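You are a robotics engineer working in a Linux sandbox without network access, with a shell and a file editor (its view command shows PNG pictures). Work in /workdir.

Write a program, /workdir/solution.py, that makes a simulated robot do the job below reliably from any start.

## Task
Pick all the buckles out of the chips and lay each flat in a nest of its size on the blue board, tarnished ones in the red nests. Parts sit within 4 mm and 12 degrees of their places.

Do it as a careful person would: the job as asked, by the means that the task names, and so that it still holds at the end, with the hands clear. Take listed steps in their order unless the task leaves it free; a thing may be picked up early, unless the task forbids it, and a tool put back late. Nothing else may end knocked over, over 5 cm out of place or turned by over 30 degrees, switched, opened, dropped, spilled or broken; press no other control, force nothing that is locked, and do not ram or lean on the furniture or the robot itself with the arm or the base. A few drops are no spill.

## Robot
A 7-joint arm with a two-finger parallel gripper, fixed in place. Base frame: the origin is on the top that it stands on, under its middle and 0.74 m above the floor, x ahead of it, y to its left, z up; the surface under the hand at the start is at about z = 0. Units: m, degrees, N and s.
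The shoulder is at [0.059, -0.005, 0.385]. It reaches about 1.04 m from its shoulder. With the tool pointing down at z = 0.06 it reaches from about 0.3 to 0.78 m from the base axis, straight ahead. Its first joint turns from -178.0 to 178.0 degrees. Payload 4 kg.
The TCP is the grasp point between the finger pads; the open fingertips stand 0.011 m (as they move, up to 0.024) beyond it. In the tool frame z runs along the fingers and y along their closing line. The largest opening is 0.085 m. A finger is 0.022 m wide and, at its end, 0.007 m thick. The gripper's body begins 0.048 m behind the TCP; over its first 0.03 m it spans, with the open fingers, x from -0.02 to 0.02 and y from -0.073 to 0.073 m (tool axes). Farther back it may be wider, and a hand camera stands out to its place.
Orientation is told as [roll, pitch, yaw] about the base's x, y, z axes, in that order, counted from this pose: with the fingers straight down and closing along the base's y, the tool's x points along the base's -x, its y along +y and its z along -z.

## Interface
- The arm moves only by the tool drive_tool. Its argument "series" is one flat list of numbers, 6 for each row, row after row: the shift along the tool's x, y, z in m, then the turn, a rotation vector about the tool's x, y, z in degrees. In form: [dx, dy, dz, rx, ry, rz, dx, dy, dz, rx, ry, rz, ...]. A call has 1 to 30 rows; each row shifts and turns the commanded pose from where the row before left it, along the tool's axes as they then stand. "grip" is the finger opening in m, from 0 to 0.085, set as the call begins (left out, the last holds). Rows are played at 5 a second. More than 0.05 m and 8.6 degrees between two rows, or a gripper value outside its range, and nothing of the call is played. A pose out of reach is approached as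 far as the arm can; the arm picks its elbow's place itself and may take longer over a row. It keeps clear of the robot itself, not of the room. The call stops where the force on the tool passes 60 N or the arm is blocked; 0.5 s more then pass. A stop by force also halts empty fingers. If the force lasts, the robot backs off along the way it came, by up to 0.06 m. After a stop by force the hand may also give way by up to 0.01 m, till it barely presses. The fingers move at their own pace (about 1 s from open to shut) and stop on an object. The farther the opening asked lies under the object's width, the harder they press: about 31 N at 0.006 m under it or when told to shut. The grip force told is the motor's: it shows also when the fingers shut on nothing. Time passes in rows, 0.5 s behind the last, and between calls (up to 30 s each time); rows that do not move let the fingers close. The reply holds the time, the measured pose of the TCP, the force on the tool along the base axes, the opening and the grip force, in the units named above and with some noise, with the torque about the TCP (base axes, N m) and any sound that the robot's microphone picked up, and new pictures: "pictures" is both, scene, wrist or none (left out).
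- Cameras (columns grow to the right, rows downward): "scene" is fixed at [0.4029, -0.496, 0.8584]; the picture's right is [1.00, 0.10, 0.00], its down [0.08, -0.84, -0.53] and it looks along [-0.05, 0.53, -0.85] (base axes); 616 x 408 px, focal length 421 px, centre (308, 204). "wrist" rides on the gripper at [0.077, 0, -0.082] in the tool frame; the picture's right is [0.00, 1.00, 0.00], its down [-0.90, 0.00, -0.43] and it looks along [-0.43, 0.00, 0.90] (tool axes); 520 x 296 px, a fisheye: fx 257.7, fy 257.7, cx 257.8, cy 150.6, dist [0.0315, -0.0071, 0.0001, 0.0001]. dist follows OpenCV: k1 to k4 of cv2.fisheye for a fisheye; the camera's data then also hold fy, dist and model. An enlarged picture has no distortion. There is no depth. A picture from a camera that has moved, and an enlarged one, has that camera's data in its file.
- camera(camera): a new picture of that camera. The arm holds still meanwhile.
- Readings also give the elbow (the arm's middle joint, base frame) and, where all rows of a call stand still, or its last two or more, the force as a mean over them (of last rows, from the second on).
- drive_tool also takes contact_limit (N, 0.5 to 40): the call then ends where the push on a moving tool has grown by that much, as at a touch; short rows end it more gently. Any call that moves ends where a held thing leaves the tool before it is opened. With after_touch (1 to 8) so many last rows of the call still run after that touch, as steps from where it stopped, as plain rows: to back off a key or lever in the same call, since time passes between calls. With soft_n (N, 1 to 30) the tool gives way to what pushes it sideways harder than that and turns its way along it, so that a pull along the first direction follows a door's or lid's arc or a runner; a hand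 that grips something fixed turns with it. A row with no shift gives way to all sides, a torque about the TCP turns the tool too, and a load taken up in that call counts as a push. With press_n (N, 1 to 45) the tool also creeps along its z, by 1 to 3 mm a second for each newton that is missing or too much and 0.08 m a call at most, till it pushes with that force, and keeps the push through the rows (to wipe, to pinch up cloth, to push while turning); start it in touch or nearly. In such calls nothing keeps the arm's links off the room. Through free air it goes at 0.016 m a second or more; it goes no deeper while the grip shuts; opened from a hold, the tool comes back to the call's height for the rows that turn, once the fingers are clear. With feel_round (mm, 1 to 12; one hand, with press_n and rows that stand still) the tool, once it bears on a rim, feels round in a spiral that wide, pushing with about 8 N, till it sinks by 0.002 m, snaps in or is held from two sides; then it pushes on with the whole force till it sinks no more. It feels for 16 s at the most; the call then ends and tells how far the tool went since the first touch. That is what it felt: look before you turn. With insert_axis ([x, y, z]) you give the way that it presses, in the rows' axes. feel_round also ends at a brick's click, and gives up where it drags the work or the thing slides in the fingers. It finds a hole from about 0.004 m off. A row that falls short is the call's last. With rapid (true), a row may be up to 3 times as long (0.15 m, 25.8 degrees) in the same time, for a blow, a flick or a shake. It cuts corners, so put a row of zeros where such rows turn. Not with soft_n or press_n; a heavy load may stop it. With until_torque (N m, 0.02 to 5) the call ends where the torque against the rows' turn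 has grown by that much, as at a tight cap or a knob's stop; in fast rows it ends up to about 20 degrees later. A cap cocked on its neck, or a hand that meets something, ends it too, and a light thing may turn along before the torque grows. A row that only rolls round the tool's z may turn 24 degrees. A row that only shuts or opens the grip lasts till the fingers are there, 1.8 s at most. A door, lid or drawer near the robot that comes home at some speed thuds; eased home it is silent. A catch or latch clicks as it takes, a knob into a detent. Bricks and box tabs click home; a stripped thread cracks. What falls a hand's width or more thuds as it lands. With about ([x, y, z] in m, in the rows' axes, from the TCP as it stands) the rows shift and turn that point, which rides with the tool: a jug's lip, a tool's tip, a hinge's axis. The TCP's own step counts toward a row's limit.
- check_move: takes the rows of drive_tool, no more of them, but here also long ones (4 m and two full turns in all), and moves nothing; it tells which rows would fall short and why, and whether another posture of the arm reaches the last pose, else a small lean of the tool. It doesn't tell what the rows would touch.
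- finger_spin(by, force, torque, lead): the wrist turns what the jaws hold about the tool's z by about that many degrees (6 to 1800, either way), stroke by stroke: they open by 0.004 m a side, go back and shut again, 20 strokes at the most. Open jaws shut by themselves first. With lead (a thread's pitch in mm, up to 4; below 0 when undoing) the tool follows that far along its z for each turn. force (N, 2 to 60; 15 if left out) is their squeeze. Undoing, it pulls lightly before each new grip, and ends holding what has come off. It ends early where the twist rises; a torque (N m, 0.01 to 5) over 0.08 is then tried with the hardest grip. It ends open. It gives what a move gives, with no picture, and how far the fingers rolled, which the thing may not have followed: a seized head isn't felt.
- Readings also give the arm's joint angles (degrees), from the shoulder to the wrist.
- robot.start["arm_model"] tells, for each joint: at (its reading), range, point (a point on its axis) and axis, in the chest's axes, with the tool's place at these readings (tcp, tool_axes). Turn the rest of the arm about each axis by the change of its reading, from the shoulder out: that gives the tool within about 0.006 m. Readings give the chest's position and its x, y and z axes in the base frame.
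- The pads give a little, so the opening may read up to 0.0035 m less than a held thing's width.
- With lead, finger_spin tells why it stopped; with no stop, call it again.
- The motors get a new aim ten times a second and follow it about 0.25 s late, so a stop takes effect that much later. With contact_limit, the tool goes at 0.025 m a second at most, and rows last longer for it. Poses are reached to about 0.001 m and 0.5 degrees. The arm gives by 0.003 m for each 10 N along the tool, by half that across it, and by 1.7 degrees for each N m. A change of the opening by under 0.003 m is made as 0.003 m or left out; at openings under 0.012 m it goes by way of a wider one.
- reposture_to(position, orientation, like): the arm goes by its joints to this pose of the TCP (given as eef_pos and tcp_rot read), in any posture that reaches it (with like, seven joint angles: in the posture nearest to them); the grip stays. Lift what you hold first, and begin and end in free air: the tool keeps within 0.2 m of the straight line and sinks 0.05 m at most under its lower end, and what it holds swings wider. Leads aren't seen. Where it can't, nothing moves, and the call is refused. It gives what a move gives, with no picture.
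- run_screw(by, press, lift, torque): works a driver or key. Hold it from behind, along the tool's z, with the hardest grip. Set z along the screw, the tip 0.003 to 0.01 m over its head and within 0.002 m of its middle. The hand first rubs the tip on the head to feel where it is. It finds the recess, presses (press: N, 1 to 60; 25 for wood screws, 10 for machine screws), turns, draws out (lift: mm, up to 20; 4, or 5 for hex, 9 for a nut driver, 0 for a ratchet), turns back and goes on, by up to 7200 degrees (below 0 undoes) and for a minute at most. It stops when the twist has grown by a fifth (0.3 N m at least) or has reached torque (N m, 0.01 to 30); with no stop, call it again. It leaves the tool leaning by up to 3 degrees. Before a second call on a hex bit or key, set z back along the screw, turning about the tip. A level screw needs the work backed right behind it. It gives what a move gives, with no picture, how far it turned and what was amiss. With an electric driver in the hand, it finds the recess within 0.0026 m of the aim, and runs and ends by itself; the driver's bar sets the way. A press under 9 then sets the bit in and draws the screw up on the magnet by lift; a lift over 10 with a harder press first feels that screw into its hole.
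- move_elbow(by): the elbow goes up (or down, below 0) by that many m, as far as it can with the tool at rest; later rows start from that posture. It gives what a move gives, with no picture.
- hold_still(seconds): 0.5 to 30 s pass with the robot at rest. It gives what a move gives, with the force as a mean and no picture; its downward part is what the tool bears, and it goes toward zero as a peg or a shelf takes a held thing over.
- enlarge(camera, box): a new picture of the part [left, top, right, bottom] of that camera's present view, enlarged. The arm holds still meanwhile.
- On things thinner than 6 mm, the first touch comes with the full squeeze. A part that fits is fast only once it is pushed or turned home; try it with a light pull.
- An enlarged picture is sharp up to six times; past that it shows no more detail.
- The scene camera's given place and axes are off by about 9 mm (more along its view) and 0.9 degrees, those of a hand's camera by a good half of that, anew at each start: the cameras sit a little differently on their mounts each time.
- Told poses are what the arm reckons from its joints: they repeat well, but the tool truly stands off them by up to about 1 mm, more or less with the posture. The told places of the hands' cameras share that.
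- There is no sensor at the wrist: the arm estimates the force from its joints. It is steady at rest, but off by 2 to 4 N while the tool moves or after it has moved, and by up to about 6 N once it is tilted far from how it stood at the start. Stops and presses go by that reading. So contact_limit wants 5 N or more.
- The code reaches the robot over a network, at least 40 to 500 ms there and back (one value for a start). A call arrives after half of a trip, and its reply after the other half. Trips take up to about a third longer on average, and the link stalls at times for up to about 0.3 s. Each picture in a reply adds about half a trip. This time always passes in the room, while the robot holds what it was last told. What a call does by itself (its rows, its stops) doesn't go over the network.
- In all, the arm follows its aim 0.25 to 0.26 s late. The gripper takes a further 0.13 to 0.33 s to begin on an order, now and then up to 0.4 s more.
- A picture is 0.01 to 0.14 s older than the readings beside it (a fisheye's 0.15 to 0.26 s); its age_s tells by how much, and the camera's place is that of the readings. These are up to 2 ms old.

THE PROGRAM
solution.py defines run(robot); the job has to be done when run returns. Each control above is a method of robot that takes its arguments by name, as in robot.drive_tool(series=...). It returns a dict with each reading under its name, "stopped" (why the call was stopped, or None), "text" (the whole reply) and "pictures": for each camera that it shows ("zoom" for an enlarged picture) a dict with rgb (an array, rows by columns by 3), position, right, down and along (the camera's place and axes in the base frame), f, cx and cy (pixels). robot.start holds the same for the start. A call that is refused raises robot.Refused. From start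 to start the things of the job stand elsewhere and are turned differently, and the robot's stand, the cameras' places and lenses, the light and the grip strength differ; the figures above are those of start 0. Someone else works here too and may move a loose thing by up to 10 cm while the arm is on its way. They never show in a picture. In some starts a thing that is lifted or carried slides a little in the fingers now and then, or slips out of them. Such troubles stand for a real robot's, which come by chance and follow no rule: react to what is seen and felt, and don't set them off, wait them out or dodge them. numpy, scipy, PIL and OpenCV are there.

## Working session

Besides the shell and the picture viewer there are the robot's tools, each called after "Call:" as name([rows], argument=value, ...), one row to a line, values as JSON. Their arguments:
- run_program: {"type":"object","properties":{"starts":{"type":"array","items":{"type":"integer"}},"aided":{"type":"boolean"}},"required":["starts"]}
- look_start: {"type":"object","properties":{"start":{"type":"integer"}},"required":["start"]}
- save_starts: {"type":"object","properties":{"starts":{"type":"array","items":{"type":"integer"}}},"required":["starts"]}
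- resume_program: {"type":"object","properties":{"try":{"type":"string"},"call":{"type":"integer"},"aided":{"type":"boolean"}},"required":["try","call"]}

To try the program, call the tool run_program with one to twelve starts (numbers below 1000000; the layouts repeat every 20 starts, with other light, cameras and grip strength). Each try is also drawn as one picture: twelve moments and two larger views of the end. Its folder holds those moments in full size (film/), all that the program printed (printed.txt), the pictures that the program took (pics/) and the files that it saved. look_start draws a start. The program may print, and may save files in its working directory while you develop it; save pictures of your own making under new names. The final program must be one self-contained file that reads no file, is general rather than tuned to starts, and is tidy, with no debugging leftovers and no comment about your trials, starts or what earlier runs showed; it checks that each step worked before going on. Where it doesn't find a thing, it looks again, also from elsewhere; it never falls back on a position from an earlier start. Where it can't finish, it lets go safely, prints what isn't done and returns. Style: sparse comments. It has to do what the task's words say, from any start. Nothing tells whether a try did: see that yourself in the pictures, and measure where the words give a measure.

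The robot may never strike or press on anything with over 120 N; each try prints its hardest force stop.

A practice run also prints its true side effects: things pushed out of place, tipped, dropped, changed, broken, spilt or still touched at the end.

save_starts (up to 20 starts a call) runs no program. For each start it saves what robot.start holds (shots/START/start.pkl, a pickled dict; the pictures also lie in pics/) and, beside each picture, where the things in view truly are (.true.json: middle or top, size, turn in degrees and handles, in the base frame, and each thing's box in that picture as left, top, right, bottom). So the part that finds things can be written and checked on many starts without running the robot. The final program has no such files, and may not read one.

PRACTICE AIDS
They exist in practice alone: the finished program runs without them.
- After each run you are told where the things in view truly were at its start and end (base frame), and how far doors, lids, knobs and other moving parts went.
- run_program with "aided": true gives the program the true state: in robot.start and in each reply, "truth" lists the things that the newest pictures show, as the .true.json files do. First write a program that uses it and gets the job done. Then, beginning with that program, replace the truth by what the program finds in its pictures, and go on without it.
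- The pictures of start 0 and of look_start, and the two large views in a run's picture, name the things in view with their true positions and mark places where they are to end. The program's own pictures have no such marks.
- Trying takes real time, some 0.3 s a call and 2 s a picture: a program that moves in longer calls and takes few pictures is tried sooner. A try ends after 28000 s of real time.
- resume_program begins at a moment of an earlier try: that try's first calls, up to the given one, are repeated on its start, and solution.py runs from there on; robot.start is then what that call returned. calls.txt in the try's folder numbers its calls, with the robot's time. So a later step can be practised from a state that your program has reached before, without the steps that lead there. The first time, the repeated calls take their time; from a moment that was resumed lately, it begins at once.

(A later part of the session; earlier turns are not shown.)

```bash
cd /workdir && cat src/e_buckle.py src/f_arm.py
```

```text
# ---------------------------------------------------------------- buckles

# Outline and slots of the large buckle in mm: half width, ends along y, corner radii. The tab is at +y.
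CONTOURS = [(22.3, -26.5, 26.5, 8.1, 13.7), (15.2, 6.1, 11.15, 2.2, 2.2),
            (16.3, -4.3, 1.1, 2.2, 2.2), (16.2, -21.3, -9.3, 3.2, 3.2)]
METAL_CONTRAST = 0.035
MAP_STEP = 0.7 * MM
FLIPPED = Pose(R=about('y', 180))


class Shape:
    """The edges of a buckle, which is a slightly arched plate."""

    def __init__(self, size):
        loops = [rounded(*contour, 1.8) for contour in CONTOURS]
        flat = np.vstack([points for points, _ in loops])
        normals = np.vstack([n * (1 if i == 0 else -1) for i, (_, n) in enumerate(loops)])
        along = flat[:, 1] / 26.5
        self.scale = SIZES[size][0] / 45
        self.upper = np.c_[flat, 2.4 - 2.0 * along ** 2 - 0.63 * along ** 4] * self.scale
        self.lower = self.upper - 2.7 * self.scale * UP
        self.normals = np.c_[normals, np.zeros(len(flat))]
        self.tangents = np.cross(UP, self.normals)
        self.outer = np.arange(len(flat)) < len(loops[0][0])
        self.metal = self.upper - 1.6 * self.scale * self.normals
        self.rim = np.vstack([self.upper[self.outer], self.lower[self.outer]])


SHAPES = {size: Shape(size) for size in SIZES}


class Buckle:
    def __init__(self, size, pose):
        self.size, self.pose, self.shape = size, pose, SHAPES[size]
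        self.score, self.covered, self.tarnish = 0.0, 0.0, 0.0
        self.tries, self.misses = 0, 0
        self.clean = False  # known to be face up and free of chips

    def exposed(self, view):
        """Which edge points the picture could show, and which of them are not under a chip."""
        metal = self.pose(self.shape.metal)
        shown = view.shows(metal) & view.shows(self.pose(self.shape.upper))
        return shown, shown & (view.sample(view.colour('chip'), view.project(metal)) < 0.5)

    def faces(self, view):
        shape = self.shape
        return (shape.upper, shape.lower) if self.pose.local(view.pose.p)[2] > 0 else (shape.lower, shape.upper)

    def edges(self, view):
        near, far = self.faces(view)
        free = self.exposed(view)[1]
        wall = free & ((unit(self.pose.local(view.pose.p) - far) * self.shape.normals).sum(1) > 0.25)
        return np.vstack([near[free], far[wall]]), np.vstack([self.shape.tangents[free], self.shape.tangents[wall]])

    def fit(self, views, reaches, shift=0.003, depth=0.003, tilt=0.2):
        edges = [(view, view.pose, *self.edges(view)) for view in views]

        def moved(x):
            return Pose(self.pose.p + x[:3], turn(x[3:]) @ self.pose.R)

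        def model(x):
            pose = moved(x)
            return [(view, camera, pose(points), tangents @ pose.R.T) for view, camera, points, tangents in edges]

        self.pose = moved(fit_edges(model, np.zeros(6), [shift, shift, depth, tilt, tilt, 0.15],
                                    np.array(reaches) * MM, METAL_CONTRAST))
        return self.judge(views)

    def judge(self, views):
        """Scores the pose from below 0 to about 1 by the edges that the pictures show at it."""
        scores, covered, tarnish = [], [], []
        for view in views:
            shown, free = self.exposed(view)
            tangents = self.shape.tangents[free] @ self.pose.R.T
            near, far = (edge_support(view, self.pose(face[free]), tangents, METAL_CONTRAST) for face in self.faces(view))
            wall = (unit(self.pose.local(view.pose.p)) * self.shape.normals[free]).sum(1) > 0
            support = np.where(wall, np.maximum(near, (near + 2 * far) / 3), near)
            scores.append((1.4 * (support - 0.3).sum() - 0.08 * (shown & ~free).sum()) / max(shown.sum(), 0.7 * len(shown)))
            covered.append(1 - free.sum() / max(shown.sum(), 1))
            tarnish.append(view.sample(view.colour('tarnish'), view.project(self.pose(self.shape.metal[free]))).mean()
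                         if free.any() else 0)
        self.score, self.covered, self.tarnish = np.mean(scores), np.mean(covered), np.mean(tarnish)
        return self

    def at(self, pose):
        moved = copy.copy(self)
        moved.pose = pose
        return moved

    def refit(self, views, **spread):
        return self.at(self.pose).fit(views, (1.5, 1.0, 0.8), **spread).fit(views, (0.6, 0.5, 0.4), **spread)

    @property
    def face_up(self):
        return self.pose.R[2, 2] > 0

    @property
    def frame(self):
        """The pose with z on the side that is up."""
        return self.pose if self.face_up else self.pose @ FLIPPED

    @property
    def kind(self):
        return 'tarnished' if self.size == 'small' and self.tarnish > 0.055 else self.size

    def __repr__(self):  # DEV
        return f'<{self.kind} {(self.pose.p / MM).round(1)} yaw {self.pose.yaw:.1f} tilt {self.pose.tilt:.1f} s {self.score:.2f} c {self.covered:.2f} b {self.tarnish:.2f}>'  # DEV


def direction_field(view, grid):
    """The picture's edges on the grid, as strength times the cosine and sine of twice their direction."""
    pixels = view.project(grid)
    blur = max(0.5, 0.35 * np.linalg.norm(pixels[1, 0] - pixels[0, 0]))
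    image = view.sample(cv2.GaussianBlur(np.log(view.rgb + 20), (0, 0), blur), pixels)
    gy, gx = np.gradient(image, axis=(0, 1))
    field = np.dstack([(gx * gx - gy * gy).mean(2), 2 * (gx * gy).mean(2)])
    energy = (gx * gx + gy * gy).mean(2)
    field /= (energy + 0.15 * cv2.GaussianBlur(energy, (0, 0), 2) + 0.05 ** 2)[..., None]
    coloured = np.maximum(view.colour('chip'), view.colour('board'))
    open_to_view = view.shows(grid.reshape(-1, 3)).reshape(grid.shape[:2])
    return field * (open_to_view * (1 - cv2.erode(view.sample(coloured, pixels), np.ones((3, 3)))))[..., None]


def templates(size, slanted):
    """Maps from a buckle's plane to the grid, for all turns and, if slanted, foreshortenings."""
    squeezes = [(1, 0)] + [(0.87, a) for a in range(0, 180, 45)] * slanted + [(0.74, a) for a in range(0, 180, 30)] * slanted
    for (factor, direction), yaw in itertools.product(squeezes, range(0, 360, 6 if size == 'small' else 5)):
        along = about('z', direction)[:2, 0]
        yield (np.eye(2) - (1 - factor) * np.outer(along, along)) @ about('z', yaw)[:2, :2]


def poses_for(shape, mapping, centre, eye):
    """The level pose for a plain turn, else the two tilted ones that look like the mapping from the eye."""
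    u, factors, vt = np.linalg.svd(mapping)
    level = np.eye(3)
    level[:2, :2] = u @ vt
    if factors[1] > 0.99:
        return [Pose(centre - shape.scale * UP, level)]
    sight, axis = unit(eye - centre), np.r_[u[:, 0], 0]
    facing = turn(swing(UP, sight))
    slant = np.arccos(np.clip(factors[1] * np.sqrt(1 - (sight[:2] @ u[:, 1]) ** 2), 0, 1))
    return [Pose(centre - shape.scale * UP, facing @ turn(axis * s * slant) @ level) for s in (-1, 1)]


def search(view, centre, half, sizes, slanted=('small',), places=12, choices=2):
    """The buckles that the picture shows round the centre, the clearest first."""
    grid = floor_grid(centre, half + 0.036, MAP_STEP, centre[2])
    count, side = len(grid), fft.next_fast_len(len(grid), True)
    spectrum = fft.rfft2(cv2.GaussianBlur(direction_field(view, grid), (0, 0), 0.7).astype(np.float32).transpose(2, 0, 1), (side, side))
    margin = int(0.036 / MAP_STEP)
    inner = (slice(margin, count - margin),) * 2
    proposals = []
    for size in sizes:
        shape, mappings = SHAPES[size], list(templates(size, size in slanted))
        best, which = np.full((2, count - 2 * margin, count - 2 * margin), -1.0), np.zeros((2, *grid[inner].shape[:2]), int)
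        for index, mapping in enumerate(mappings):
            tangents = unit(shape.tangents[:, :2] @ mapping.T)
            column, row = np.round(-shape.upper[:, :2] @ mapping.T / MAP_STEP).astype(int).T
            stamp = np.zeros((2, side, side), np.float32)
            stamp[:, row, column] = tangents[:, 1] ** 2 - tangents[:, 0] ** 2, -2 * tangents[:, 0] * tangents[:, 1]
            score = fft.irfft2((spectrum * fft.rfft2(stamp)).sum(0), (side, side))[inner] / len(tangents)
            layer = int(np.linalg.det(mapping) < 0.99)
            which[layer][score > best[layer]] = index
            np.maximum(best[layer], score, out=best[layer])
        for scores, indices in zip(best, which):
            for row, column in zip(*np.nonzero((scores == cv2.dilate(scores, np.ones((5, 5)))) & (scores > 0.09))):
                proposals.append((scores[row, column] * (shape.scale / MM) ** 0.5, size,
                                  mappings[indices[row, column]], grid[inner][row, column]))
    proposals.sort(key=lambda proposal: -proposal[0])
    found, tried = [], []
    for _, size, mapping, place in proposals:
        if len(tried) >= places * choices:
            break
        if (sum(apart(place, other) < 0.012 for other in tried) >= choices
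                or any(b.score > 0.55 and apart(place, b.pose.p) < 0.6 * SIZES[b.size][1] for b in found)):
            continue
        tried.append(place)
        for pose in poses_for(SHAPES[size], mapping, place, view.pose.p):
            found.append(Buckle(size, pose).fit([view], (1.3, 1.0, 0.8), depth=0.002))
            found[-1].fit([view], (0.7, 0.5), depth=0.002)
    return distinct(found)


def find_held(view, expected):
    """The buckle in the fingers, which may have slid and swung between the pads."""
    points, tangents = (part[::2] for part in (expected.shape.upper, expected.shape.tangents))
    shifts = np.array([(x, 0, z) for x in range(-8, 9) for z in range(-6, 9, 2)]) * MM @ view.tool.R.T
    seen = expected.exposed(view)[0][::2]
    proposals = []
    for pitch in range(-35, 36, 7):
        pose = Pose(expected.pose.p, turn(view.tool.R[:, 1] * np.radians(pitch)) @ expected.pose.R)
        _, normals = view.outline(pose(points[seen]), tangents[seen] @ pose.R.T)
        strength = view.edge_strength(view.project(pose(points[seen]) + shifts[:, None]), normals)
        support = (strength ** 2 / (strength ** 2 + METAL_CONTRAST ** 2)).sum(1)
        proposals += [(support[i], pose.shifted(shifts[i])) for i in np.argsort(support)[-2:]]
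    poses = [expected.pose] + [pose for _, pose in sorted(proposals, key=lambda proposal: -proposal[0])[:4]]
    return max((expected.at(pose).refit([view], depth=0.002) for pose in poses), key=lambda buckle: buckle.score)


def stray_chips(view, centre, half, buckles=()):
    """Chips on the table round the centre, as poses with x along their length."""
    grid = floor_grid(centre, half, MM, 0.004)
    pixels, points = view.project(grid), grid.reshape(-1, 3)
    redness, seen = view.sample(view.colour('redness'), pixels), view.shows(points).reshape(grid.shape[:2])
    odd = ~seen | (redness > np.median(redness) + 0.065) | (redness < np.median(redness) - 0.16)
    for buckle in buckles:
        outline = cv2.convexHull(view.project(buckle.pose(1.12 * buckle.shape.rim)).astype(np.int32))
        odd &= view.sample(cv2.fillConvexPoly(np.zeros(view.rgb.shape[:2], np.float32), outline, 1), pixels) < 0.5
    odd = cv2.morphologyEx(odd.astype(np.uint8), cv2.MORPH_OPEN, np.ones((3, 3)))
    odd |= view.sample(view.colour('chip'), pixels) > 0.5
    count, labels = cv2.connectedComponents(np.pad(odd, 1, constant_values=1))
    chips = []
    for label in range(2, count):
        blob = grid[labels[1:-1, 1:-1] == label]
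        if 25 < len(blob) and np.ptp(blob, axis=0).max() < 0.04:
            axes = np.linalg.eigh(np.cov(blob[:, :2].T))[1]
            chips.append(Pose(blob.mean(0), about('z', bearing(axes[:, 1]))))
    return chips


def distinct(buckles):
    kept = []
    for buckle in sorted(buckles, key=lambda b: -b.score):
        if all(apart(buckle.pose.p, k.pose.p) > 0.35 * (SIZES[k.size][0] + SIZES[buckle.size][0]) for k in kept):
            kept.append(buckle)
    return kept


# ---------------------------------------------------------------- moving and looking

class Setback(Exception):
    """A step did not work; the job can go on from a new look."""


class Arm:
    def __init__(self, robot, room):
        self.robot, self.room = robot, room
        self.reply = robot.start
        self.mount, self.gains = np.zeros(6), np.ones(3)
        self.held, self.held_width = None, 0.0
        self.way_back = []
        self.random = np.random.default_rng(0)
        self.wound = 180 + self.reply['joint angles'][6]
        self.track_winding()

    @property
    def pose(self):
        R = Rotation.from_euler('xyz', self.reply['tcp_rot'], degrees=True).as_matrix()
        return Pose(self.reply['eef_pos'], R @ DOWN)

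    @property
    def tip(self):
        return self.pose((0, 0, fingertip(self.opening)))

    @property
    def opening(self):
        return float(np.clip(self.reply['width'], 0, WIDE_OPEN))

    @property
    def lost(self):
        return self.held is not None and self.opening < self.held_width - 3.5 * MM

    def track_winding(self, path=()):
        for pose in [*path, self.pose]:
            self.wound += wrap(winding(pose) - self.wound)

    def follow(self, path, rest=0, grip=None, **options):
        """Drives through the poses; returns why it stopped short, if it did."""
        if grip is not None:
            options['grip'] = float(np.clip(grip, 0, WIDE_OPEN))
        rows = rows_along(self.pose, path) + [[0.0] * 6] * rest
        for i in range(0, len(rows), 30):
            try:
                self.reply = self.robot.drive_tool(series=sum(rows[i:i + 30], []), **options)
            except self.robot.Refused as refusal:
                raise Setback(refusal)
            options.pop('grip', None)
            done = path[i:i + 30]
            stopped = self.reply['stopped'] or ('the buckle has slipped out' if self.lost else None)
            if stopped and done:
                misses = [np.linalg.norm(p.p - self.pose.p) + 0.1 * np.linalg.norm(p.R - self.pose.R) for p in done]
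                done = done[:int(np.argmin(misses))]
            self.track_winding(done)
            note('    at', self.pose.p.round(4), self.reply['tcp_rot'], 'h', round(self.wound), 'q', np.round(self.reply['joint angles']).astype(int), 'F', self.reply['force'], 'w', self.reply['width'], self.reply['grip_force'], (stopped or '')[:90])  # DEV
            if stopped:
                return stopped
        return None

    def move(self, goal, step=0.03, **options):
        return self.follow(between(self.pose, goal, step, 6), **options)

    def move_through(self, stops, step=0.012, **options):
        return self.follow([p for a, b in zip([self.pose, *stops], stops) for p in between(a, b, step, 6)], **options)

    def back_out(self):
        """Leaves a narrow place by the way noted for it."""
        if self.way_back:
            self.insist(self.move_through(self.way_back))
            self.way_back = []

    def settle(self, goal, step=0.01, tolerance=0.4 * MM, **options):
        for _ in range(3):
            miss = self.pose.inverse() @ goal
            if np.linalg.norm(miss.p) < tolerance and np.linalg.norm(turn_vector(miss.R)) < 0.006:
                break
            stopped = self.move(goal, step, rest=1, **options)
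            if stopped:
                return stopped
        return None

    def grip(self, opening):
        return self.follow([], rest=2, grip=opening)

    def can_follow(self, path):
        """Asks the controller; long paths are thinned to the rows that it takes."""
        keep = np.unique(np.linspace(0, len(path) - 1, min(len(path), 30)).round().astype(int))
        try:
            reply = self.robot.check_move(series=sum(rows_along(self.pose, [path[i] for i in keep]), []))
        except self.robot.Refused:
            return False
        if reply.get('would fall short'): note('    check:', str(reply['would fall short'])[:160])  # DEV
        return not reply.get('would fall short')

    def routes(self, goal, end, opening):
        """Free ways to the goal that end with this winding: straight, or through stops that grow from both ends."""
        load = self.held.pose(self.held.shape.rim[::4]) if self.held else np.zeros((0, 3))
        first, last = (self.pose, self.wound), (goal, end)
        margins = [(pose.p, self.room.clearance(pose, opening, load) - MM) for pose in (self.pose, goal)]

        def free(pose):
            margin = min(0.012, *(gap + 0.1 * np.linalg.norm(pose.p - place) for place, gap in margins))
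            return within_reach(pose) and self.room.clearance(pose, opening, load) > margin

        def linked(a, b):
            poses = way_between(a, b, 0.018, 4)[:-1]
            return all(map(free, poses[2::4] + poses[::4] + poses[1::2]))

        def reaching(tree, stop):
            near = tree[:1] + sorted(tree[1:], key=lambda branch: effort(branch[-1], stop))[:2]
            return next((branch for branch in near if linked(branch[-1], stop)), None)

        if linked(first, last):
            yield way_between(first, last)
        heads, tails = [[first]], [[last]]
        for spread in (0.02, 0.04, 0.06, 0.09, 0.12):
            for stop in filter(lambda stop: free(stop[0]), stops_between(first, last, 40, spread, self.random)):
                head, tail = reaching(heads, stop), reaching(tails, stop)
                if head and tail:
                    stops = [*head, stop, *tail[::-1]]
                    yield [pose for a, b in zip(stops, stops[1:]) for pose in way_between(a, b)]
                elif head or tail:
                    (heads if head else tails).append([*(head or tail), stop])

    def route(self, goal, then=(), opening=None):
        """A way to the goal from which the arm can go on through the further poses, or None."""
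        onward = [p for a, b in zip([goal, *then], then) for p in between(a, b, 0.03, 8)]
        ends = [end for end in winding(goal) + np.array([-360, 0, 360]) if -25 < end < 400]
        for end in sorted(ends, key=lambda end: abs(end - self.wound) + 8 * max(0, 25 - end) + 5 * max(0, end - 365)):
            for path in itertools.islice(self.routes(goal, end, self.opening if opening is None else opening), 2):
                if self.can_follow(path + onward):
                    return path
        return None

    def drive(self, path, rest, grip):
        """Follows a route in stages and lifts the elbow where it sags, so that the forearm keeps off the card."""
        sheet = self.room.sheet
        while path:
            close = sheet.gap(np.array([wrist_of(pose) for pose in path[:12]])) < 0.1 if sheet else [False]
            count = max(3, np.argmax(close)) if any(close) else 12
            stopped = self.follow(path[:count], rest * (count >= len(path)), grip)
            if stopped:
                return stopped
            path, grip = path[count:], None
            sag = (SHOULDER + high_elbow(self.pose))[2] - self.reply['elbow'][2]
            if sag > (0.02 if any(close) else 0.18):
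                with contextlib.suppress(self.robot.Refused):
                    self.reply = self.robot.move_elbow(by=float(min(sag, 0.3)))
                note('    elbow', round(sag, 3), 'to', round((SHOULDER + high_elbow(self.pose))[2] - self.reply['elbow'][2], 3), np.round(self.reply['joint angles']).astype(int), self.reply['t'], self.reply['stopped'])  # DEV
        return None

    def travel(self, goal, then=(), grip=None):
        """Goes to the goal if there is a way."""
        path = self.route(goal, then, grip)
        if path:
            self.insist(self.drive(path, 1, grip))
        return bool(path)

    def straighten(self):
        """Takes the plain posture again, high over the tray, once the wrist or the shoulder has flipped over."""
        joints = self.reply['joint angles']
        if joints[1] > 0 and abs(joints[2]) < 110 and abs(joints[4]) < 90:
            return
        place, heading = self.room.tray.pose((0, -0.03, 0.27)), lean_and_heading(self.pose.R)[1]
        if any(self.travel(Pose(place, aimed(heading + turn_by))) for turn_by in (0, 90, -90)):
            side = float(bearing(place - SHOULDER))
            with contextlib.suppress(self.robot.Refused):
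                self.reply = self.robot.reposture_to(position=place.tolist(), orientation=[0, 0, wrap(side + 180)],
                                                     like=[side, 20, 0, 110, 0, 50, 0])
                self.wound = 180
            self.track_winding()
        note('STRAIGHTEN', np.round(joints), np.round(self.reply['joint angles']), self.reply['stopped'])  # DEV

    @staticmethod
    def insist(stopped):
        if stopped:
            raise Setback(stopped)

    def view_of(self, reply, name):
        self.shot = reply  # DEV
        return View(reply['pictures'][name], self.pose, self.opening, self.mount, self.gains)

    def wide_view(self):
        return self.view_of(self.robot.camera(camera='wrist'), 'wrist')

    def close_view(self, point, radius):
        """An enlarged wrist picture of a ball round the point."""
        lens = View(self.robot.start['pictures']['wrist'])
        camera = self.pose @ CAMERA
        half = int(np.clip(lens.f * np.arctan(radius / np.linalg.norm(point - camera.p)), 44, lens.size[1] // 2))
        x, y = np.clip(lens.project(point, camera), half, lens.size - half).astype(int).tolist()
        return self.view_of(self.robot.enlarge(camera='wrist', box=[x - half, y - half, x + half, y + half]), 'zoom')

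    def viewpoints(self, point, distance, heading=None, slant=0.0):
        """Tool poses that show the point above the fingers; slant is the wished angle from straight down."""
        heading = lean_and_heading(self.pose.R)[1] if heading is None else heading
        sight = CAMERA.R @ about('x', 10)[:, 2]
        options = sorted((abs(change) + 3 * abs(extra) + 200 * (scale - 1), change, extra, scale)
                         for change in range(-180, 180, 15) for extra in (0, -10, 10, 20, 30, 45, 60, -20, -30)
                         for scale in (1, 1.25, 1.6))
        for _, change, extra, scale in options:
            R = aimed(heading + change, 15.5 - slant - extra)
            tool = Pose(point - R @ (CAMERA.p + sight * distance * scale), R)
            if (within_reach(tool) and 10 < winding(tool) and self.room.clearance(tool, WIDE_OPEN) > 0.015
                    and not hidden(tool(CAMERA.p), point + 0.02 * np.r_[np.eye(3)[:2], -np.eye(3)[:2]], [BASE_PLATE]).any()):
                yield tool

    def face(self, point, distance, heading=None, slant=0.0):
        for tool in itertools.islice(self.viewpoints(point, distance, heading, slant), 0, 40, 4):
            path = self.route(tool, opening=WIDE_OPEN)
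            if path and not self.drive(path, 2, WIDE_OPEN):
                return
        raise Setback('no place to look from')

    def look_at(self, point, distance, radius, heading=None, slant=0.0):
        self.face(point, distance, heading, slant)
        return self.close_view(point, radius)
```

```bash
cd /workdir && cat src/g_grip.py
```

```text
# ---------------------------------------------------------------- grips

PLAY = 0.006
SQUEEZE = 0.007
SHORTFALLS = np.array([0, 5, 8, 11, 14, 23, 26, 29, 36, 40, 44]) * MM


class Grip:
    """Where the hand stands in a buckle's frame.

    The fingers close across the heading; their deepest point lies along it from the middle, and sink lower."""

    def __init__(self, size, heading, lean, along, sink):
        rim, R = SHAPES[size].rim, aimed(heading, lean)
        self.size, self.heading, self.lean, self.along, self.sink = size, heading, lean, along, sink
        across = rim @ R[:, 1]
        self.width = np.ptp(across) + 0.25 * MM
        tip = fingertip(self.width)
        deepest = about('z', heading) @ (along, 0, -sink) + R[:, 1] * (across.max() + across.min()) / 2
        self.tool = Pose(deepest - R @ (-PAD * np.clip(lean / 25, -1, 1), 0, tip), R)
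        local = self.tool.local(rim)
        depth = np.minimum(PAD - abs(local[:, 0]), tip - local[:, 2])
        sides = [across > across.max() - 0.2 * MM, across < across.min() + 0.2 * MM]
        self.bite = min(depth[side].max() for side in sides)
        self.span = min((depth[side] > 0.2 * MM).sum() for side in sides) * 0.9 * SHAPES[size].scale

    @property
    def weakness(self):
        return (max(0, 3.5 - self.bite / MM) + 0.25 * max(0, 8 - self.span / MM)
                + (abs(self.along) / SIZES[self.size][1] * 3) ** 2)

    def __repr__(self):  # DEV
        return f'<grip h {self.heading:.0f} lean {self.lean:.0f} along {self.along / MM:.1f} sink {self.sink / MM:.1f} bite {self.bite / MM:.1f} span {self.span / MM:.1f}>'  # DEV


def ways_out(room, tool, openings):
    """Poses through which the hand gets from just above the board into free air, the farthest first."""
    beyond = BASE_PLATE[1, :2] - tool.p[:2]
    for back in (UP, -tool.R[:, 2], unit(-tool.R[:, 2] * (1, 1, 0)), np.eye(3)[beyond.argmin()]):
        for reach in (0.04, 0.025):
            way = [tool.shifted(reach * back + 0.01 * UP), tool.shifted(reach * back), tool.shifted(reach / 3 * back)]
            if all(room.admits(pose, *openings) for pose in way):
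                return way[:2]
    return None


class Placement:
    """How a hand that holds a buckle so brings it to a nest, or short of it where the base plate is in the way."""

    def __init__(self, room, nest, hold, width, short=0.0):
        self.nest, self.short, self.way = nest, short, None
        self.seat = nest.seat @ Pose((0, short, 0))
        seated = room.board.pose @ self.seat @ hold.inverse()
        openings = (width, width + PLAY)
        tips = seated(np.vstack([Hand.at(opening).tips for opening in openings]))
        self.clear = max(WALL_TOP - tips[:, 2].min(), WALL_TOP - REST) + 1.2 * MM
        self.drop = max(room.rise(tips), (WALL_TOP - REST) * (short > 0), 0) + 0.4 * MM
        near, release = seated.shifted(self.clear * UP), seated.shifted(self.drop * UP)
        if room.admits(near, width) and room.admits(release, *openings):
            out = ways_out(room, near, openings)
            if out:
                self.way = [*out, near, release]
                tightest = min(room.body_gap(tool, width + PLAY) for tool in self.way)
                self.cost = (self.drop / 0.003 + (short > 0) * 5 + (short > 0.032) * 1 + short / 0.008
                             + max(0, 0.006 - tightest) / MM)


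def best_placement_in(room, nest, hold, width):
    """The cheapest placement, or None. Only small buckles are laid short: they bridge the walls."""
    options = []
    for short in SHORTFALLS if nest.size == 'small' else [0]:
        placement = Placement(room, nest, hold, width, short)
        options += [placement] * bool(placement.way)
        if options and (len(options) == 3 or options[0].cost < 7):
            break
    return min(options, key=lambda option: option.cost, default=None)


def diagonals(size):
    rim = SHAPES[size].upper[:, :2]
    spans = rim[:, None] - rim[None]
    longest = spans.reshape(-1, 2)[np.linalg.norm(spans, axis=2).argmax()]
    return [sign * bearing(longest) + side for sign in (1, -1) for side in (90, -90)]


def table_grips(size):
    """The grips that can be taken of a buckle on the table, the firmest first."""
    half, sink = SIZES[size][1] / 2, SIZES[size][2] / 2
    grips = [Grip(size, heading, lean, along * half, sink) for heading in (90, 270, 0, 180)
             for lean in (0, 35, 40, 44, 47, 50, 54, 58, 62) for along in np.arange(-0.375, 0.55, 0.125)]
    grips += [Grip(size, heading + off, lean, 0, sink) for heading in diagonals(size) for off in (-4, 0, 4)
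              for lean in range(39, 64, 4)]
    return sorted((grip for grip in grips if grip.bite > 1.1 * MM), key=lambda grip: grip.weakness)


def nest_grips(room, nest):
    """The table grips with which a buckle gets to the nest, the best first, with their costs."""
    if nest.grips is None:
        options = []
        for grip in table_grips(nest.size):
            if len(options) > 5 and grip.weakness > min(cost for cost, _ in options) + 1:
                break
            placement = best_placement_in(room, nest, grip.tool.inverse(), grip.width)
            if placement:
                options.append((grip.weakness + placement.cost + max(0, grip.lean - 50) / 10, grip))
        nest.grips = sorted(options, key=lambda option: option[0])[:12]
        note('grips for', nest.kind, (nest.place[:2] / MM).round(), [(round(c, 1), g) for c, g in nest.grips[:1]])  # DEV
    return nest.grips


def pick_grips(room, buckle, views, others):
    """The grips for a buckle wherever it lies, the best first, each with the tool's pose and the chips in its way."""
    frame, size, options = buckle.frame, buckle.size, []
    unseen = 0.25 * room.tray.holds(frame.p)
    for heading in (90, 270, 0, 180):
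        down = -frame.R[2] @ about('z', heading)
        upright = np.degrees(np.arctan2(-down[0], -down[2]))
        for extra, along, sink in itertools.product((0, 15, 30, 45), np.arange(-0.75, 0.8, 0.125), (0, MM, 2.5 * MM)):
            grip = Grip(size, heading, upright + extra, along * SIZES[size][1] / 2, SIZES[size][2] / 2 + sink)
            tool = frame @ grip.tool
            if grip.bite < 1.1 * MM or not within_reach(tool):
                continue
            hand = Hand.at(grip.width + PLAY)
            soles = tool(hand.soles)
            rise = room.rise(tool(hand.tips))
            if rise > 1.2 * MM:
                continue
            seen = colour_map(views, 'chip', np.c_[soles[:, :2], np.maximum(soles[:, 2], 0.012)][None])[0][0]
            chips = ((unseen + seen) * np.maximum(CHIP_TOP - soles[:, 2], 0)).mean() / MM
            crowded = sum(box_gap(other.pose.local(soles), np.outer((-0.5, 0.5), SIZES[other.size]) - [[0, 0, 0.01], [0, 0, 0]]).min() < MM
                          for other in others if apart(other.pose.p, frame.p) < 0.08)
            cost = (grip.weakness + 0.7 * chips + 4 * crowded + extra / 20 + 4 * abs(tool.R[2, 1])
                    + 1.5 * (heading % 180 == 0) + 0.3 * (heading == 270) + 0.3 * abs(along))
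            options.append((cost, grip, tool.shifted(max(rise - 0.3 * MM, 0) * UP), chips))
    return [option[1:] for option in sorted(options, key=lambda option: option[0])]


def approach(tool):
    """The direction nearest to straight up that runs along the pads."""
    return unit(UP - tool.R[:, 1] * tool.R[2, 1])


def flat_lean(hold):
    """The lean of the hand at which a buckle held so lies level."""
    return np.degrees(np.arctan2(hold.R[0, 2], -hold.R[2, 2]))


def shove_ways(room, start, end):
    """Poses that bring the shut fingertips' leading edge from the start to the end, as square to that line as can be."""
    start, end = start * (1, 1, 0), end * (1, 1, 0)
    direction, tips = unit(end - start), Hand.at(0).tips
    choices = itertools.product(range(-60, 61, 5), (40, 45, 50, 55, 58, 61, 63, 65, 66, 67))
    ways = []
    for skew, lean in choices:
        R = aimed(room.board.pose.yaw + 90 + skew, lean)
        points = tips @ R.T
        lowest = points[:, 2].min()
        low = points[points[:, 2] < lowest + 1.5 * MM]
        lead = low[low @ direction > (low @ direction).max() - 0.6 * MM].mean(0)
        first, last = (Pose(point - (lead[0], lead[1], lowest - WALL_TOP - 0.8 * MM), R) for point in (start, end))
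        if room.admits(last, 0) and room.admits(first, 0):
            tightest = min(room.body_gap(pose, 0) for pose in (first, last))
            ways.append((abs(skew) + abs(lean - 50) / 3 + 4 * max(0, 6 - tightest / MM), len(ways), first, last))
    for _, _, first, last in sorted(ways):
        out = ways_out(room, first, (0,))
        if out:
            yield [*out, first, last]
```

```bash
cd /workdir && sed -n 1,330p src/h_job.py
```

```text
# ---------------------------------------------------------------- the job

KINDS = ('large', 'medium', 'small', 'tarnished')
STATIONS = [(x, y) for y in (-0.23, -0.27) for x in (0.40, 0.47, 0.33, 0.54)]
MOST_TRIES, MOST_STEPS = 14, 200
HIGHEST_DROP = 0.011


class Job:
    def __init__(self, robot):
        self.room = Room()
        self.arm = Arm(robot, self.room)
        self.loose = []
        self.littered, self.steps = False, 0

    def open_nests(self, kind=None):
        return [nest for nest in self.room.board.nests if not nest.buckle and kind in (None, nest.kind)]

    def free_nests(self, kind):
        """The open nests that no loose buckle lies on."""
        board = self.room.board
        return [nest for nest in self.open_nests(kind) if not any(
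            (np.abs(board.pose.local(b.pose(b.shape.rim))[:, :2] - nest.place[:2]) < nest.half - MM).all(1).any()
            for b in self.loose)]

    def on_table(self, buckle):
        return self.room.ground(buckle.pose.p[None])[0] == 0

    # -------- finding things

    def find_kit(self):
        arm, room = self.arm, self.room
        scene = View(arm.robot.start['pictures']['scene'])
        room.tray = Tray.find([scene])
        arm.insist(arm.move(arm.pose.at_height(max(0.34, arm.pose.p[2]))))
        places = [room.tray.pose((0, -0.02, 0.32))] if room.tray else []
        views = []
        for place in places + [about('z', angle) @ (0.45, 0, 0.34) for angle in (0, 30, -30, -60)]:
            for heading in (240, 180, 130):
                if arm.travel(Pose(place, aimed(bearing(place - SHOULDER) + heading)), grip=WIDE_OPEN):
                    views.append(arm.wide_view())
            room.tray, room.board = Tray.find(views), Board.find(views + [scene])
            if room.tray and room.board:
                room.sheet = Sheet(room.board)
                arm.gains = room.tray.gains(views)
                if self.calibrate():
                    room.tray.align(views, (0.005, 0.002))
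                    return
            room.board = None
        raise Setback('the tray and the board were not found')

    def calibrate(self):
        arm, board = self.arm, self.room.board
        views = [arm.look_at(board.pose((*place, SEAT)), 0.24, 0.105, board.pose.yaw + heading, slant)
                 for heading, place, slant in ((180, (0.06, 0.0), 15), (270, (0.0, 0.05), 0),
                                               (90, (-0.03, 0.05), 0), (0, (0.07, 0.05), 15))]
        if not board.calibrate(views, arm.mount):
            return False
        self.room.sheet = Sheet(board)
        views = []
        for x in (0.0, 0.25):
            arm.face(board.pose((x, 0.17, 0.03)), 0.42, board.pose.yaw + 90, 30)
            views.append(arm.wide_view())
        self.room.sheet.align(views)
        note('sheet', board.pose.local(self.room.sheet.foot.p).round(3), round(wrap(self.room.sheet.foot.yaw - board.pose.yaw), 1))  # DEV
        return True

    def scan(self, centre, heading=None, slant=0.0, least=0.25):
        """Looks round the centre and adds the buckles there to the loose ones; tells whether any was new."""
        room, centre = self.room, np.array([*centre[:2], 0.0])
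        centre[2] = 0.017 if room.ground(centre[None])[0] else 0.003
        try:
            view = self.arm.look_at(centre, 0.34, 0.1, heading, slant)
        except Setback:
            return False
        seated = [nest.buckle for nest in room.board.nests if nest.buckle]

        def is_new(buckle):
            place = buckle.pose.p
            needed = least if room.tray.holds(place) else 0.42 + 0.16 * any(apart(b.pose.p, place) < 0.04 for b in seated)
            return (buckle.score > needed and room.sheet.gap(np.linspace(place, view.pose.p)).min() > 0.004
                    and not any(b.size == buckle.size and apart(b.pose.p, place) < 0.008 for b in self.loose + seated))

        sizes = sorted({nest.size for nest in self.open_nests()})
        found = list(filter(is_new, search(view, centre, 0.085, sizes, places=14)))
        for buckle in found:
            buckle.clean = self.steps == 0
        self.loose = distinct(self.loose + found)
        return any(buckle in self.loose for buckle in found)

    def scan_round(self, point):
        """Looks for a buckle that has left this place."""
        for shift in ((0, 0), (1, 1), (1, -1), (-1, 1), (-1, -1)):
            if self.scan(point[:2] + 0.075 * np.array(shift)):
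                return

    def survey_tray(self, turn_by=0, slant=0.0, least=0.25):
        tray = self.room.tray.pose
        for x, y in ((-1, 1), (0, 1), (1, 1), (1, -1), (0, -1), (-1, -1)):
            self.scan(tray((0.112 * x, 0.064 * y, 0)), tray.yaw - 90 + turn_by, slant, least)
        note('survey', len(self.loose), *[f'\n   {b}' for b in self.loose])  # DEV

    def survey_table(self):
        """Looks over the board and the table round it and the tray."""
        room = self.room
        places = [room.board.pose((x, y, 0)) for x in np.arange(-0.24, 0.7, 0.16) for y in (0.08, -0.08, -0.24)]
        for place in sorted(places, key=lambda place: apart(place, room.board.pose((0.15, -0.05, 0)))):
            if len(self.loose) < len(self.open_nests()) and not room.tray.holds(place, 0.04) and np.hypot(*place[:2]) > 0.15:
                self.scan(place)

    def rake(self, offset):
        """Draws the shut fingers through the chips, which brings buried buckles up."""
        arm, tray = self.arm, self.room.tray.pose
        for y in np.arange(-0.09, 0.1, 0.045) + offset:
            first, last = (Pose(tray((x, y, fingertip(0) + 0.008)), aimed(tray.yaw - 90)) for x in (-0.13, 0.13))
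            if arm.travel(first.shifted(0.03 * UP), [first, last], grip=0):
                arm.move(first, 0.004, contact_limit=10)
                arm.move(last, 0.005, contact_limit=15)
                arm.insist(arm.move(arm.pose.shifted(0.035 * UP)))

    def look_for_buckles(self, round_number):
        if round_number >= 3:
            self.rake(0.011 * (-1) ** round_number)
        self.survey_tray(-70 * (round_number % 3), 15 * (round_number % 3), 0.2 if round_number else 0.25)
        if round_number in (1, 3):
            self.survey_table()

    def inspect(self, expected):
        """The buckle as close looks find it, with the pictures."""
        arm, size, views = self.arm, expected.size, []
        candidates = [expected]
        looks = [(0, 0), (50, 20), (-100, 20)]
        for turn_by, slant in looks[expected.tries // 3 % 2:][:2]:
            heading = lean_and_heading(arm.pose.R)[1] + turn_by
            views.append(arm.look_at(expected.pose.p, 0.15, 0.75 * SIZES[size][1] + 0.012, heading, slant))
            candidates = [buckle.refit(views) for buckle in candidates]
            if max(buckle.score for buckle in candidates) < 0.75:
                found = search(views[-1], expected.pose.p, 0.018, [size], [size], places=3, choices=3)
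                candidates += [expected.at(buckle.pose).refit(views) for buckle in found]
            buckle = max(candidates, key=lambda candidate: candidate.score)
            note('  seen', buckle, truth(self, buckle.pose.p))  # DEV
            if buckle.score > 0.6:
                break
        return buckle, views

    def examine(self, buckle, views):
        """A buckle on the table, with a slanted look for the side that is up and for chips at it."""
        radius = 0.75 * SIZES[buckle.size][1] + 0.02
        views.append(self.arm.look_at(buckle.pose.p, 0.15, radius, buckle.pose.yaw + 90 + 180 * (
            abs(wrap(buckle.pose.yaw + 90 - lean_and_heading(self.arm.pose.R)[1])) > 90), 35))
        up, down = (buckle.at(pose).refit(views) for pose in (buckle.frame, buckle.frame @ FLIPPED))
        buckle = down if down.score > up.score + 0.02 else up
        chips = stray_chips(views[-1], buckle.pose.p, radius + 0.01, [buckle])
        self.littered |= bool(chips)
        buckle.clean = (buckle.frame.tilt < 6 and
                        all(apart(chip.p, buckle.pose.p) > 0.65 * SIZES[buckle.size][1] + 0.015 for chip in chips))
        note('  examined', buckle, 'up', round(up.score, 2), 'down', round(down.score, 2), 'chips', len(chips), 'clean', buckle.clean)  # DEV
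        if buckle.clean:
            level = Pose((*buckle.pose.p[:2], SIZES[buckle.size][2] / 2), about('z', buckle.frame.yaw))
            buckle.pose = level if buckle.face_up else level @ FLIPPED
        return buckle

    # -------- moving one buckle

    def handle(self, expected):
        """Brings a buckle one step on; wherever it ends up it is among the loose ones until it is seen seated."""
        room, board = self.room, self.room.board
        expected.tries += 1
        buckle, views = self.inspect(expected)
        self.loose.remove(expected)
        if buckle.score < (0.2 if room.tray.holds(buckle.pose.p) else 0.35):
            if expected.score > 0.35:
                self.scan_round(expected.pose.p)
            return
        self.loose.append(buckle)
        for nest in self.open_nests(buckle.kind):
            if apart(board.pose(nest.place), buckle.pose.p) > 0.048:
                continue
            lying = (board.seen_in(views[-1], buckle.pose.p) @ nest.seat).inverse() @ buckle.pose
            note('  by nest', (nest.place[:2] / MM).round(), (lying.p / MM).round(1), round(lying.yaw, 1), round(lying.tilt, 1), truth(self, buckle.pose.p, nest))  # DEV
            if np.hypot(*lying.p[:2]) < 4 * MM and abs(lying.p[2]) < 2.5 * MM and lying.tilt < 6 and abs(lying.yaw) < 8:
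                nest.buckle = buckle
                self.loose.remove(buckle)
                return
            if self.shove(buckle, nest, lying):
                return
        if self.on_table(buckle):
            self.loose[-1] = buckle = self.examine(buckle, views)
        if not self.open_nests(buckle.kind):
            buckle.tries += 4
            return
        nest = self.pick(buckle, views)
        if not (self.arm.held.clean and buckle.face_up and self.place(nest)):
            self.set_down()

    def target(self, kind):
        """The free nest of that kind that is easiest to reach and has been tried least."""
        nests = [nest for nest in self.free_nests(kind) if nest_grips(self.room, nest)]
        return min(nests, key=lambda nest: (nest.tries // 3, nest.grips[0][0]), default=None)

    def grip_options(self, buckle, views):
        """Grips with their tool poses and the nest that they are meant for, the best first."""
        if self.on_table(buckle) and buckle.clean:
            nest = self.target(buckle.kind)
            if not buckle.face_up:
                grips = [Grip(buckle.size, heading, 62, 0, SIZES[buckle.size][2] / 2) for heading in (90, 270)]
                yield from ((None, grip, buckle.frame @ grip.tool) for grip in grips)
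            elif nest:
                grips = [grip for cost, grip in nest.grips if cost < nest.grips[0][0] + 2]
                skip = nest.tries // 2 % len(grips)
                yield from ((nest, grip, buckle.pose @ grip.tool) for grip in grips[skip:] + grips[:skip])
        others = [other for other in self.loose if other is not buckle]
        options = pick_grips(self.room, buckle, views, others)
        for grip, tool, _ in options[4 * (buckle.misses % 4):][:90:3]:
            yield None, grip, tool

    def pick(self, buckle, views):
        """Lifts the buckle; returns the nest that the grip was chosen for, if any."""
        arm, room = self.arm, self.room
        for nest, grip, tool in self.grip_options(buckle, views):
            hover = tool.shifted(0.035 * approach(tool))
            if (room.admits(tool, grip.width, grip.width + PLAY) and room.admits(hover, grip.width + PLAY)
                    and arm.travel(hover, [tool], grip.width + 0.03)):
                break
        else:
            raise Setback('no grip in reach')
        note('  grip', grip, 'for', nest and (nest.place[:2] / MM).round())  # DEV
        view = arm.close_view(buckle.pose.p, 0.75 * SIZES[buckle.size][1] + 0.008)
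        again = buckle.refit([view], shift=0.002, depth=0.0005, tilt=0.03)
        note('  again', again)  # DEV
        if again.score < 0.35 * buckle.score:
            raise Setback('the buckle has moved')
        shift = (again.pose.p - buckle.pose.p) * (1, 1, 0)
        tool, lying = tool.shifted(shift), buckle.pose.shifted(shift)
        above = tool.shifted(0.012 * approach(tool))
        arm.way_back = [hover]
        arm.insist(arm.move(above, 0.012, rest=1, grip=grip.width + PLAY))
        arm.settle(above)
        arm.move(tool, 0.003, rest=2, contact_limit=16)
        arm.grip(grip.width - SQUEEZE)
        note('  closed', round(arm.opening / MM, 1), 'of', round(grip.width / MM, 1), 'high', round((arm.pose.p - tool.p) @ approach(tool) / MM, 1))  # DEV
        if abs(arm.opening - grip.width) > 1.6 * MM:
            arm.grip(max(grip.width, arm.opening) + PLAY)
            buckle.misses += 1
            raise Setback('the fingers missed')
        hold = arm.pose.inverse() @ lying
        self.loose.remove(buckle)
        arm.held, arm.held_width = buckle.at(Pose(hold.p * (1, 0, 1), hold.R)), arm.opening
        in_tray = room.tray.holds(lying.p)
        if in_tray and (buckle.misses or buckle.covered > 0.03
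                        or tool(Hand.at(grip.width).soles)[:, 2].min() < CHIP_TOP - 0.5 * MM):
            arm.held.clean = False
        arm.back_out()
        if in_tray and not arm.held.clean:
            self.shed()
        self.check_hold(0.15)
        return nest

    def shed(self):
        """Tips the held buckle over the tray, so that chips on it fall back."""
        arm, room = self.arm, self.room
        start, centre = arm.pose, arm.pose(arm.held.pose.p)
        inside = room.tray.pose(room.tray.pose.local(centre).clip((-0.12, -0.08, 0.05), (0.12, 0.08, 0.05)))
        for slope, turn_by in itertools.product((55, -40), (0, 45, -45, 90, -90, 135, -135, 180)):
            R = aimed(lean_and_heading(start.R)[1] + turn_by, np.clip(wrap(2 * flat_lean(arm.held.pose)) / 2 + slope, -40, 60))
            tipped = Pose(inside - R @ arm.held.pose.p, R)
            if (abs(R[2] @ arm.held.pose.R[:, 2]) < 0.8 and room.admits(tipped, arm.opening)
                    and 10 < winding(tipped) < 350 and arm.travel(tipped)):
                arm.insist(arm.follow([tipped.shifted(s * 0.006 * R[:, 0]) for s in (1, -1, 1, -1, 0)], rest=2))
                return

    def check_hold(self, doubt):
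        """Measures where the buckle sits in the fingers; a change has to gain more score than doubt."""
        arm = self.arm
        expected = arm.held.at(arm.pose @ arm.held.pose)
        view = arm.close_view(expected.pose.p + 0.012 * arm.pose.R[:, 2], 0.75 * SIZES[expected.size][1] + 0.016)
        seen = expected.refit([view], depth=0.001)
        if seen.score < 0.7:
            seen = max(seen, find_held(view, expected), key=lambda buckle: buckle.score)
        change = expected.pose.inverse() @ seen.pose  # DEV
        note('  held', seen, 'was', round(expected.judge([view]).score, 2), 'change', (change.p / MM).round(1), np.degrees(turn_vector(change.R)).round(1), truth(self, seen.pose.p))  # DEV
        if seen.score < 0.2:
            raise Setback('no buckle shows in the fingers')
        if seen.score > max(0.3, expected.judge([view]).score + doubt):
            arm.held.pose = arm.pose.inverse() @ seen.pose
        return view

    def place(self, planned):
        """Lays the held buckle in a nest, or short of it, if the grip allows it."""
        arm, room = self.arm, self.room
        if planned:
            planned.tries += 1
            options = [best_placement_in(room, planned, arm.held.pose, arm.opening)]
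        else:
            options = [Placement(room, nest, arm.held.pose, arm.opening) for nest in self.free_nests(arm.held.kind)]
            options = sorted((p for p in options if p.way and p.drop < HIGHEST_DROP), key=lambda p: p.cost)
        placement = next((p for p in options if p and arm.travel(p.way[0], p.way[1:])), None)
        if placement is None:
            return False
        nest, (free, far, near, _) = placement.nest, placement.way
        nest.tries += not planned
        note('  place', nest.kind, (nest.place[:2] / MM).round(), 'drop', round(placement.drop / MM, 1), 'short', placement.short)  # DEV
        rim = arm.held.pose(arm.held.shape.rim[::4])
        look = next((pose for pose in between(near, far, 0.005, 6) + [free]
                     if not hidden(pose(CAMERA.p), pose(rim), [BASE_PLATE]).any()), free)
        arm.way_back = [far, free]
        arm.insist(arm.move_through([far, look], rest=2))
        view = self.check_hold(0)
        board = room.board.seen_in(view, room.board.pose(nest.place))
        note('  board off', ((room.board.pose.local(board(nest.place)) - nest.place) / MM).round(1))  # DEV
        placement = best_placement_in(room, nest, arm.held.pose, arm.opening)
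        if placement is None or placement.drop > HIGHEST_DROP:
            arm.back_out()
            return False
        note('  final drop', round(placement.drop / MM, 1), 'short', placement.short, 'gap', round(min(room.body_gap(t, arm.opening + PLAY) for t in placement.way) / MM, 1))  # DEV
        correction = np.clip(board(nest.place) - room.board.pose(nest.place), -MM, MM)
        free, far, near, release = (pose.shifted(correction) for pose in placement.way)
        on_the_way = min(between(near, far, 0.005, 6), key=lambda pose: np.linalg.norm(pose.p - arm.pose.p))
        arm.way_back = [on_the_way, far, free]
        arm.insist(arm.move_through([on_the_way, near], 0.004, rest=1, contact_limit=10))
        arm.way_back = [near, far, free]
        arm.settle(near, 0.004, 0.3 * MM, contact_limit=8)
        if placement.drop < placement.clear - 0.3 * MM:
            arm.move(release, 0.002, rest=2, contact_limit=8)
        note('  release off', ((arm.pose.p - release.p) / MM).round(1))  # DEV
        self.release(room.board.pose @ placement.seat)
        return True

    def release(self, pose):
        arm = self.arm
```

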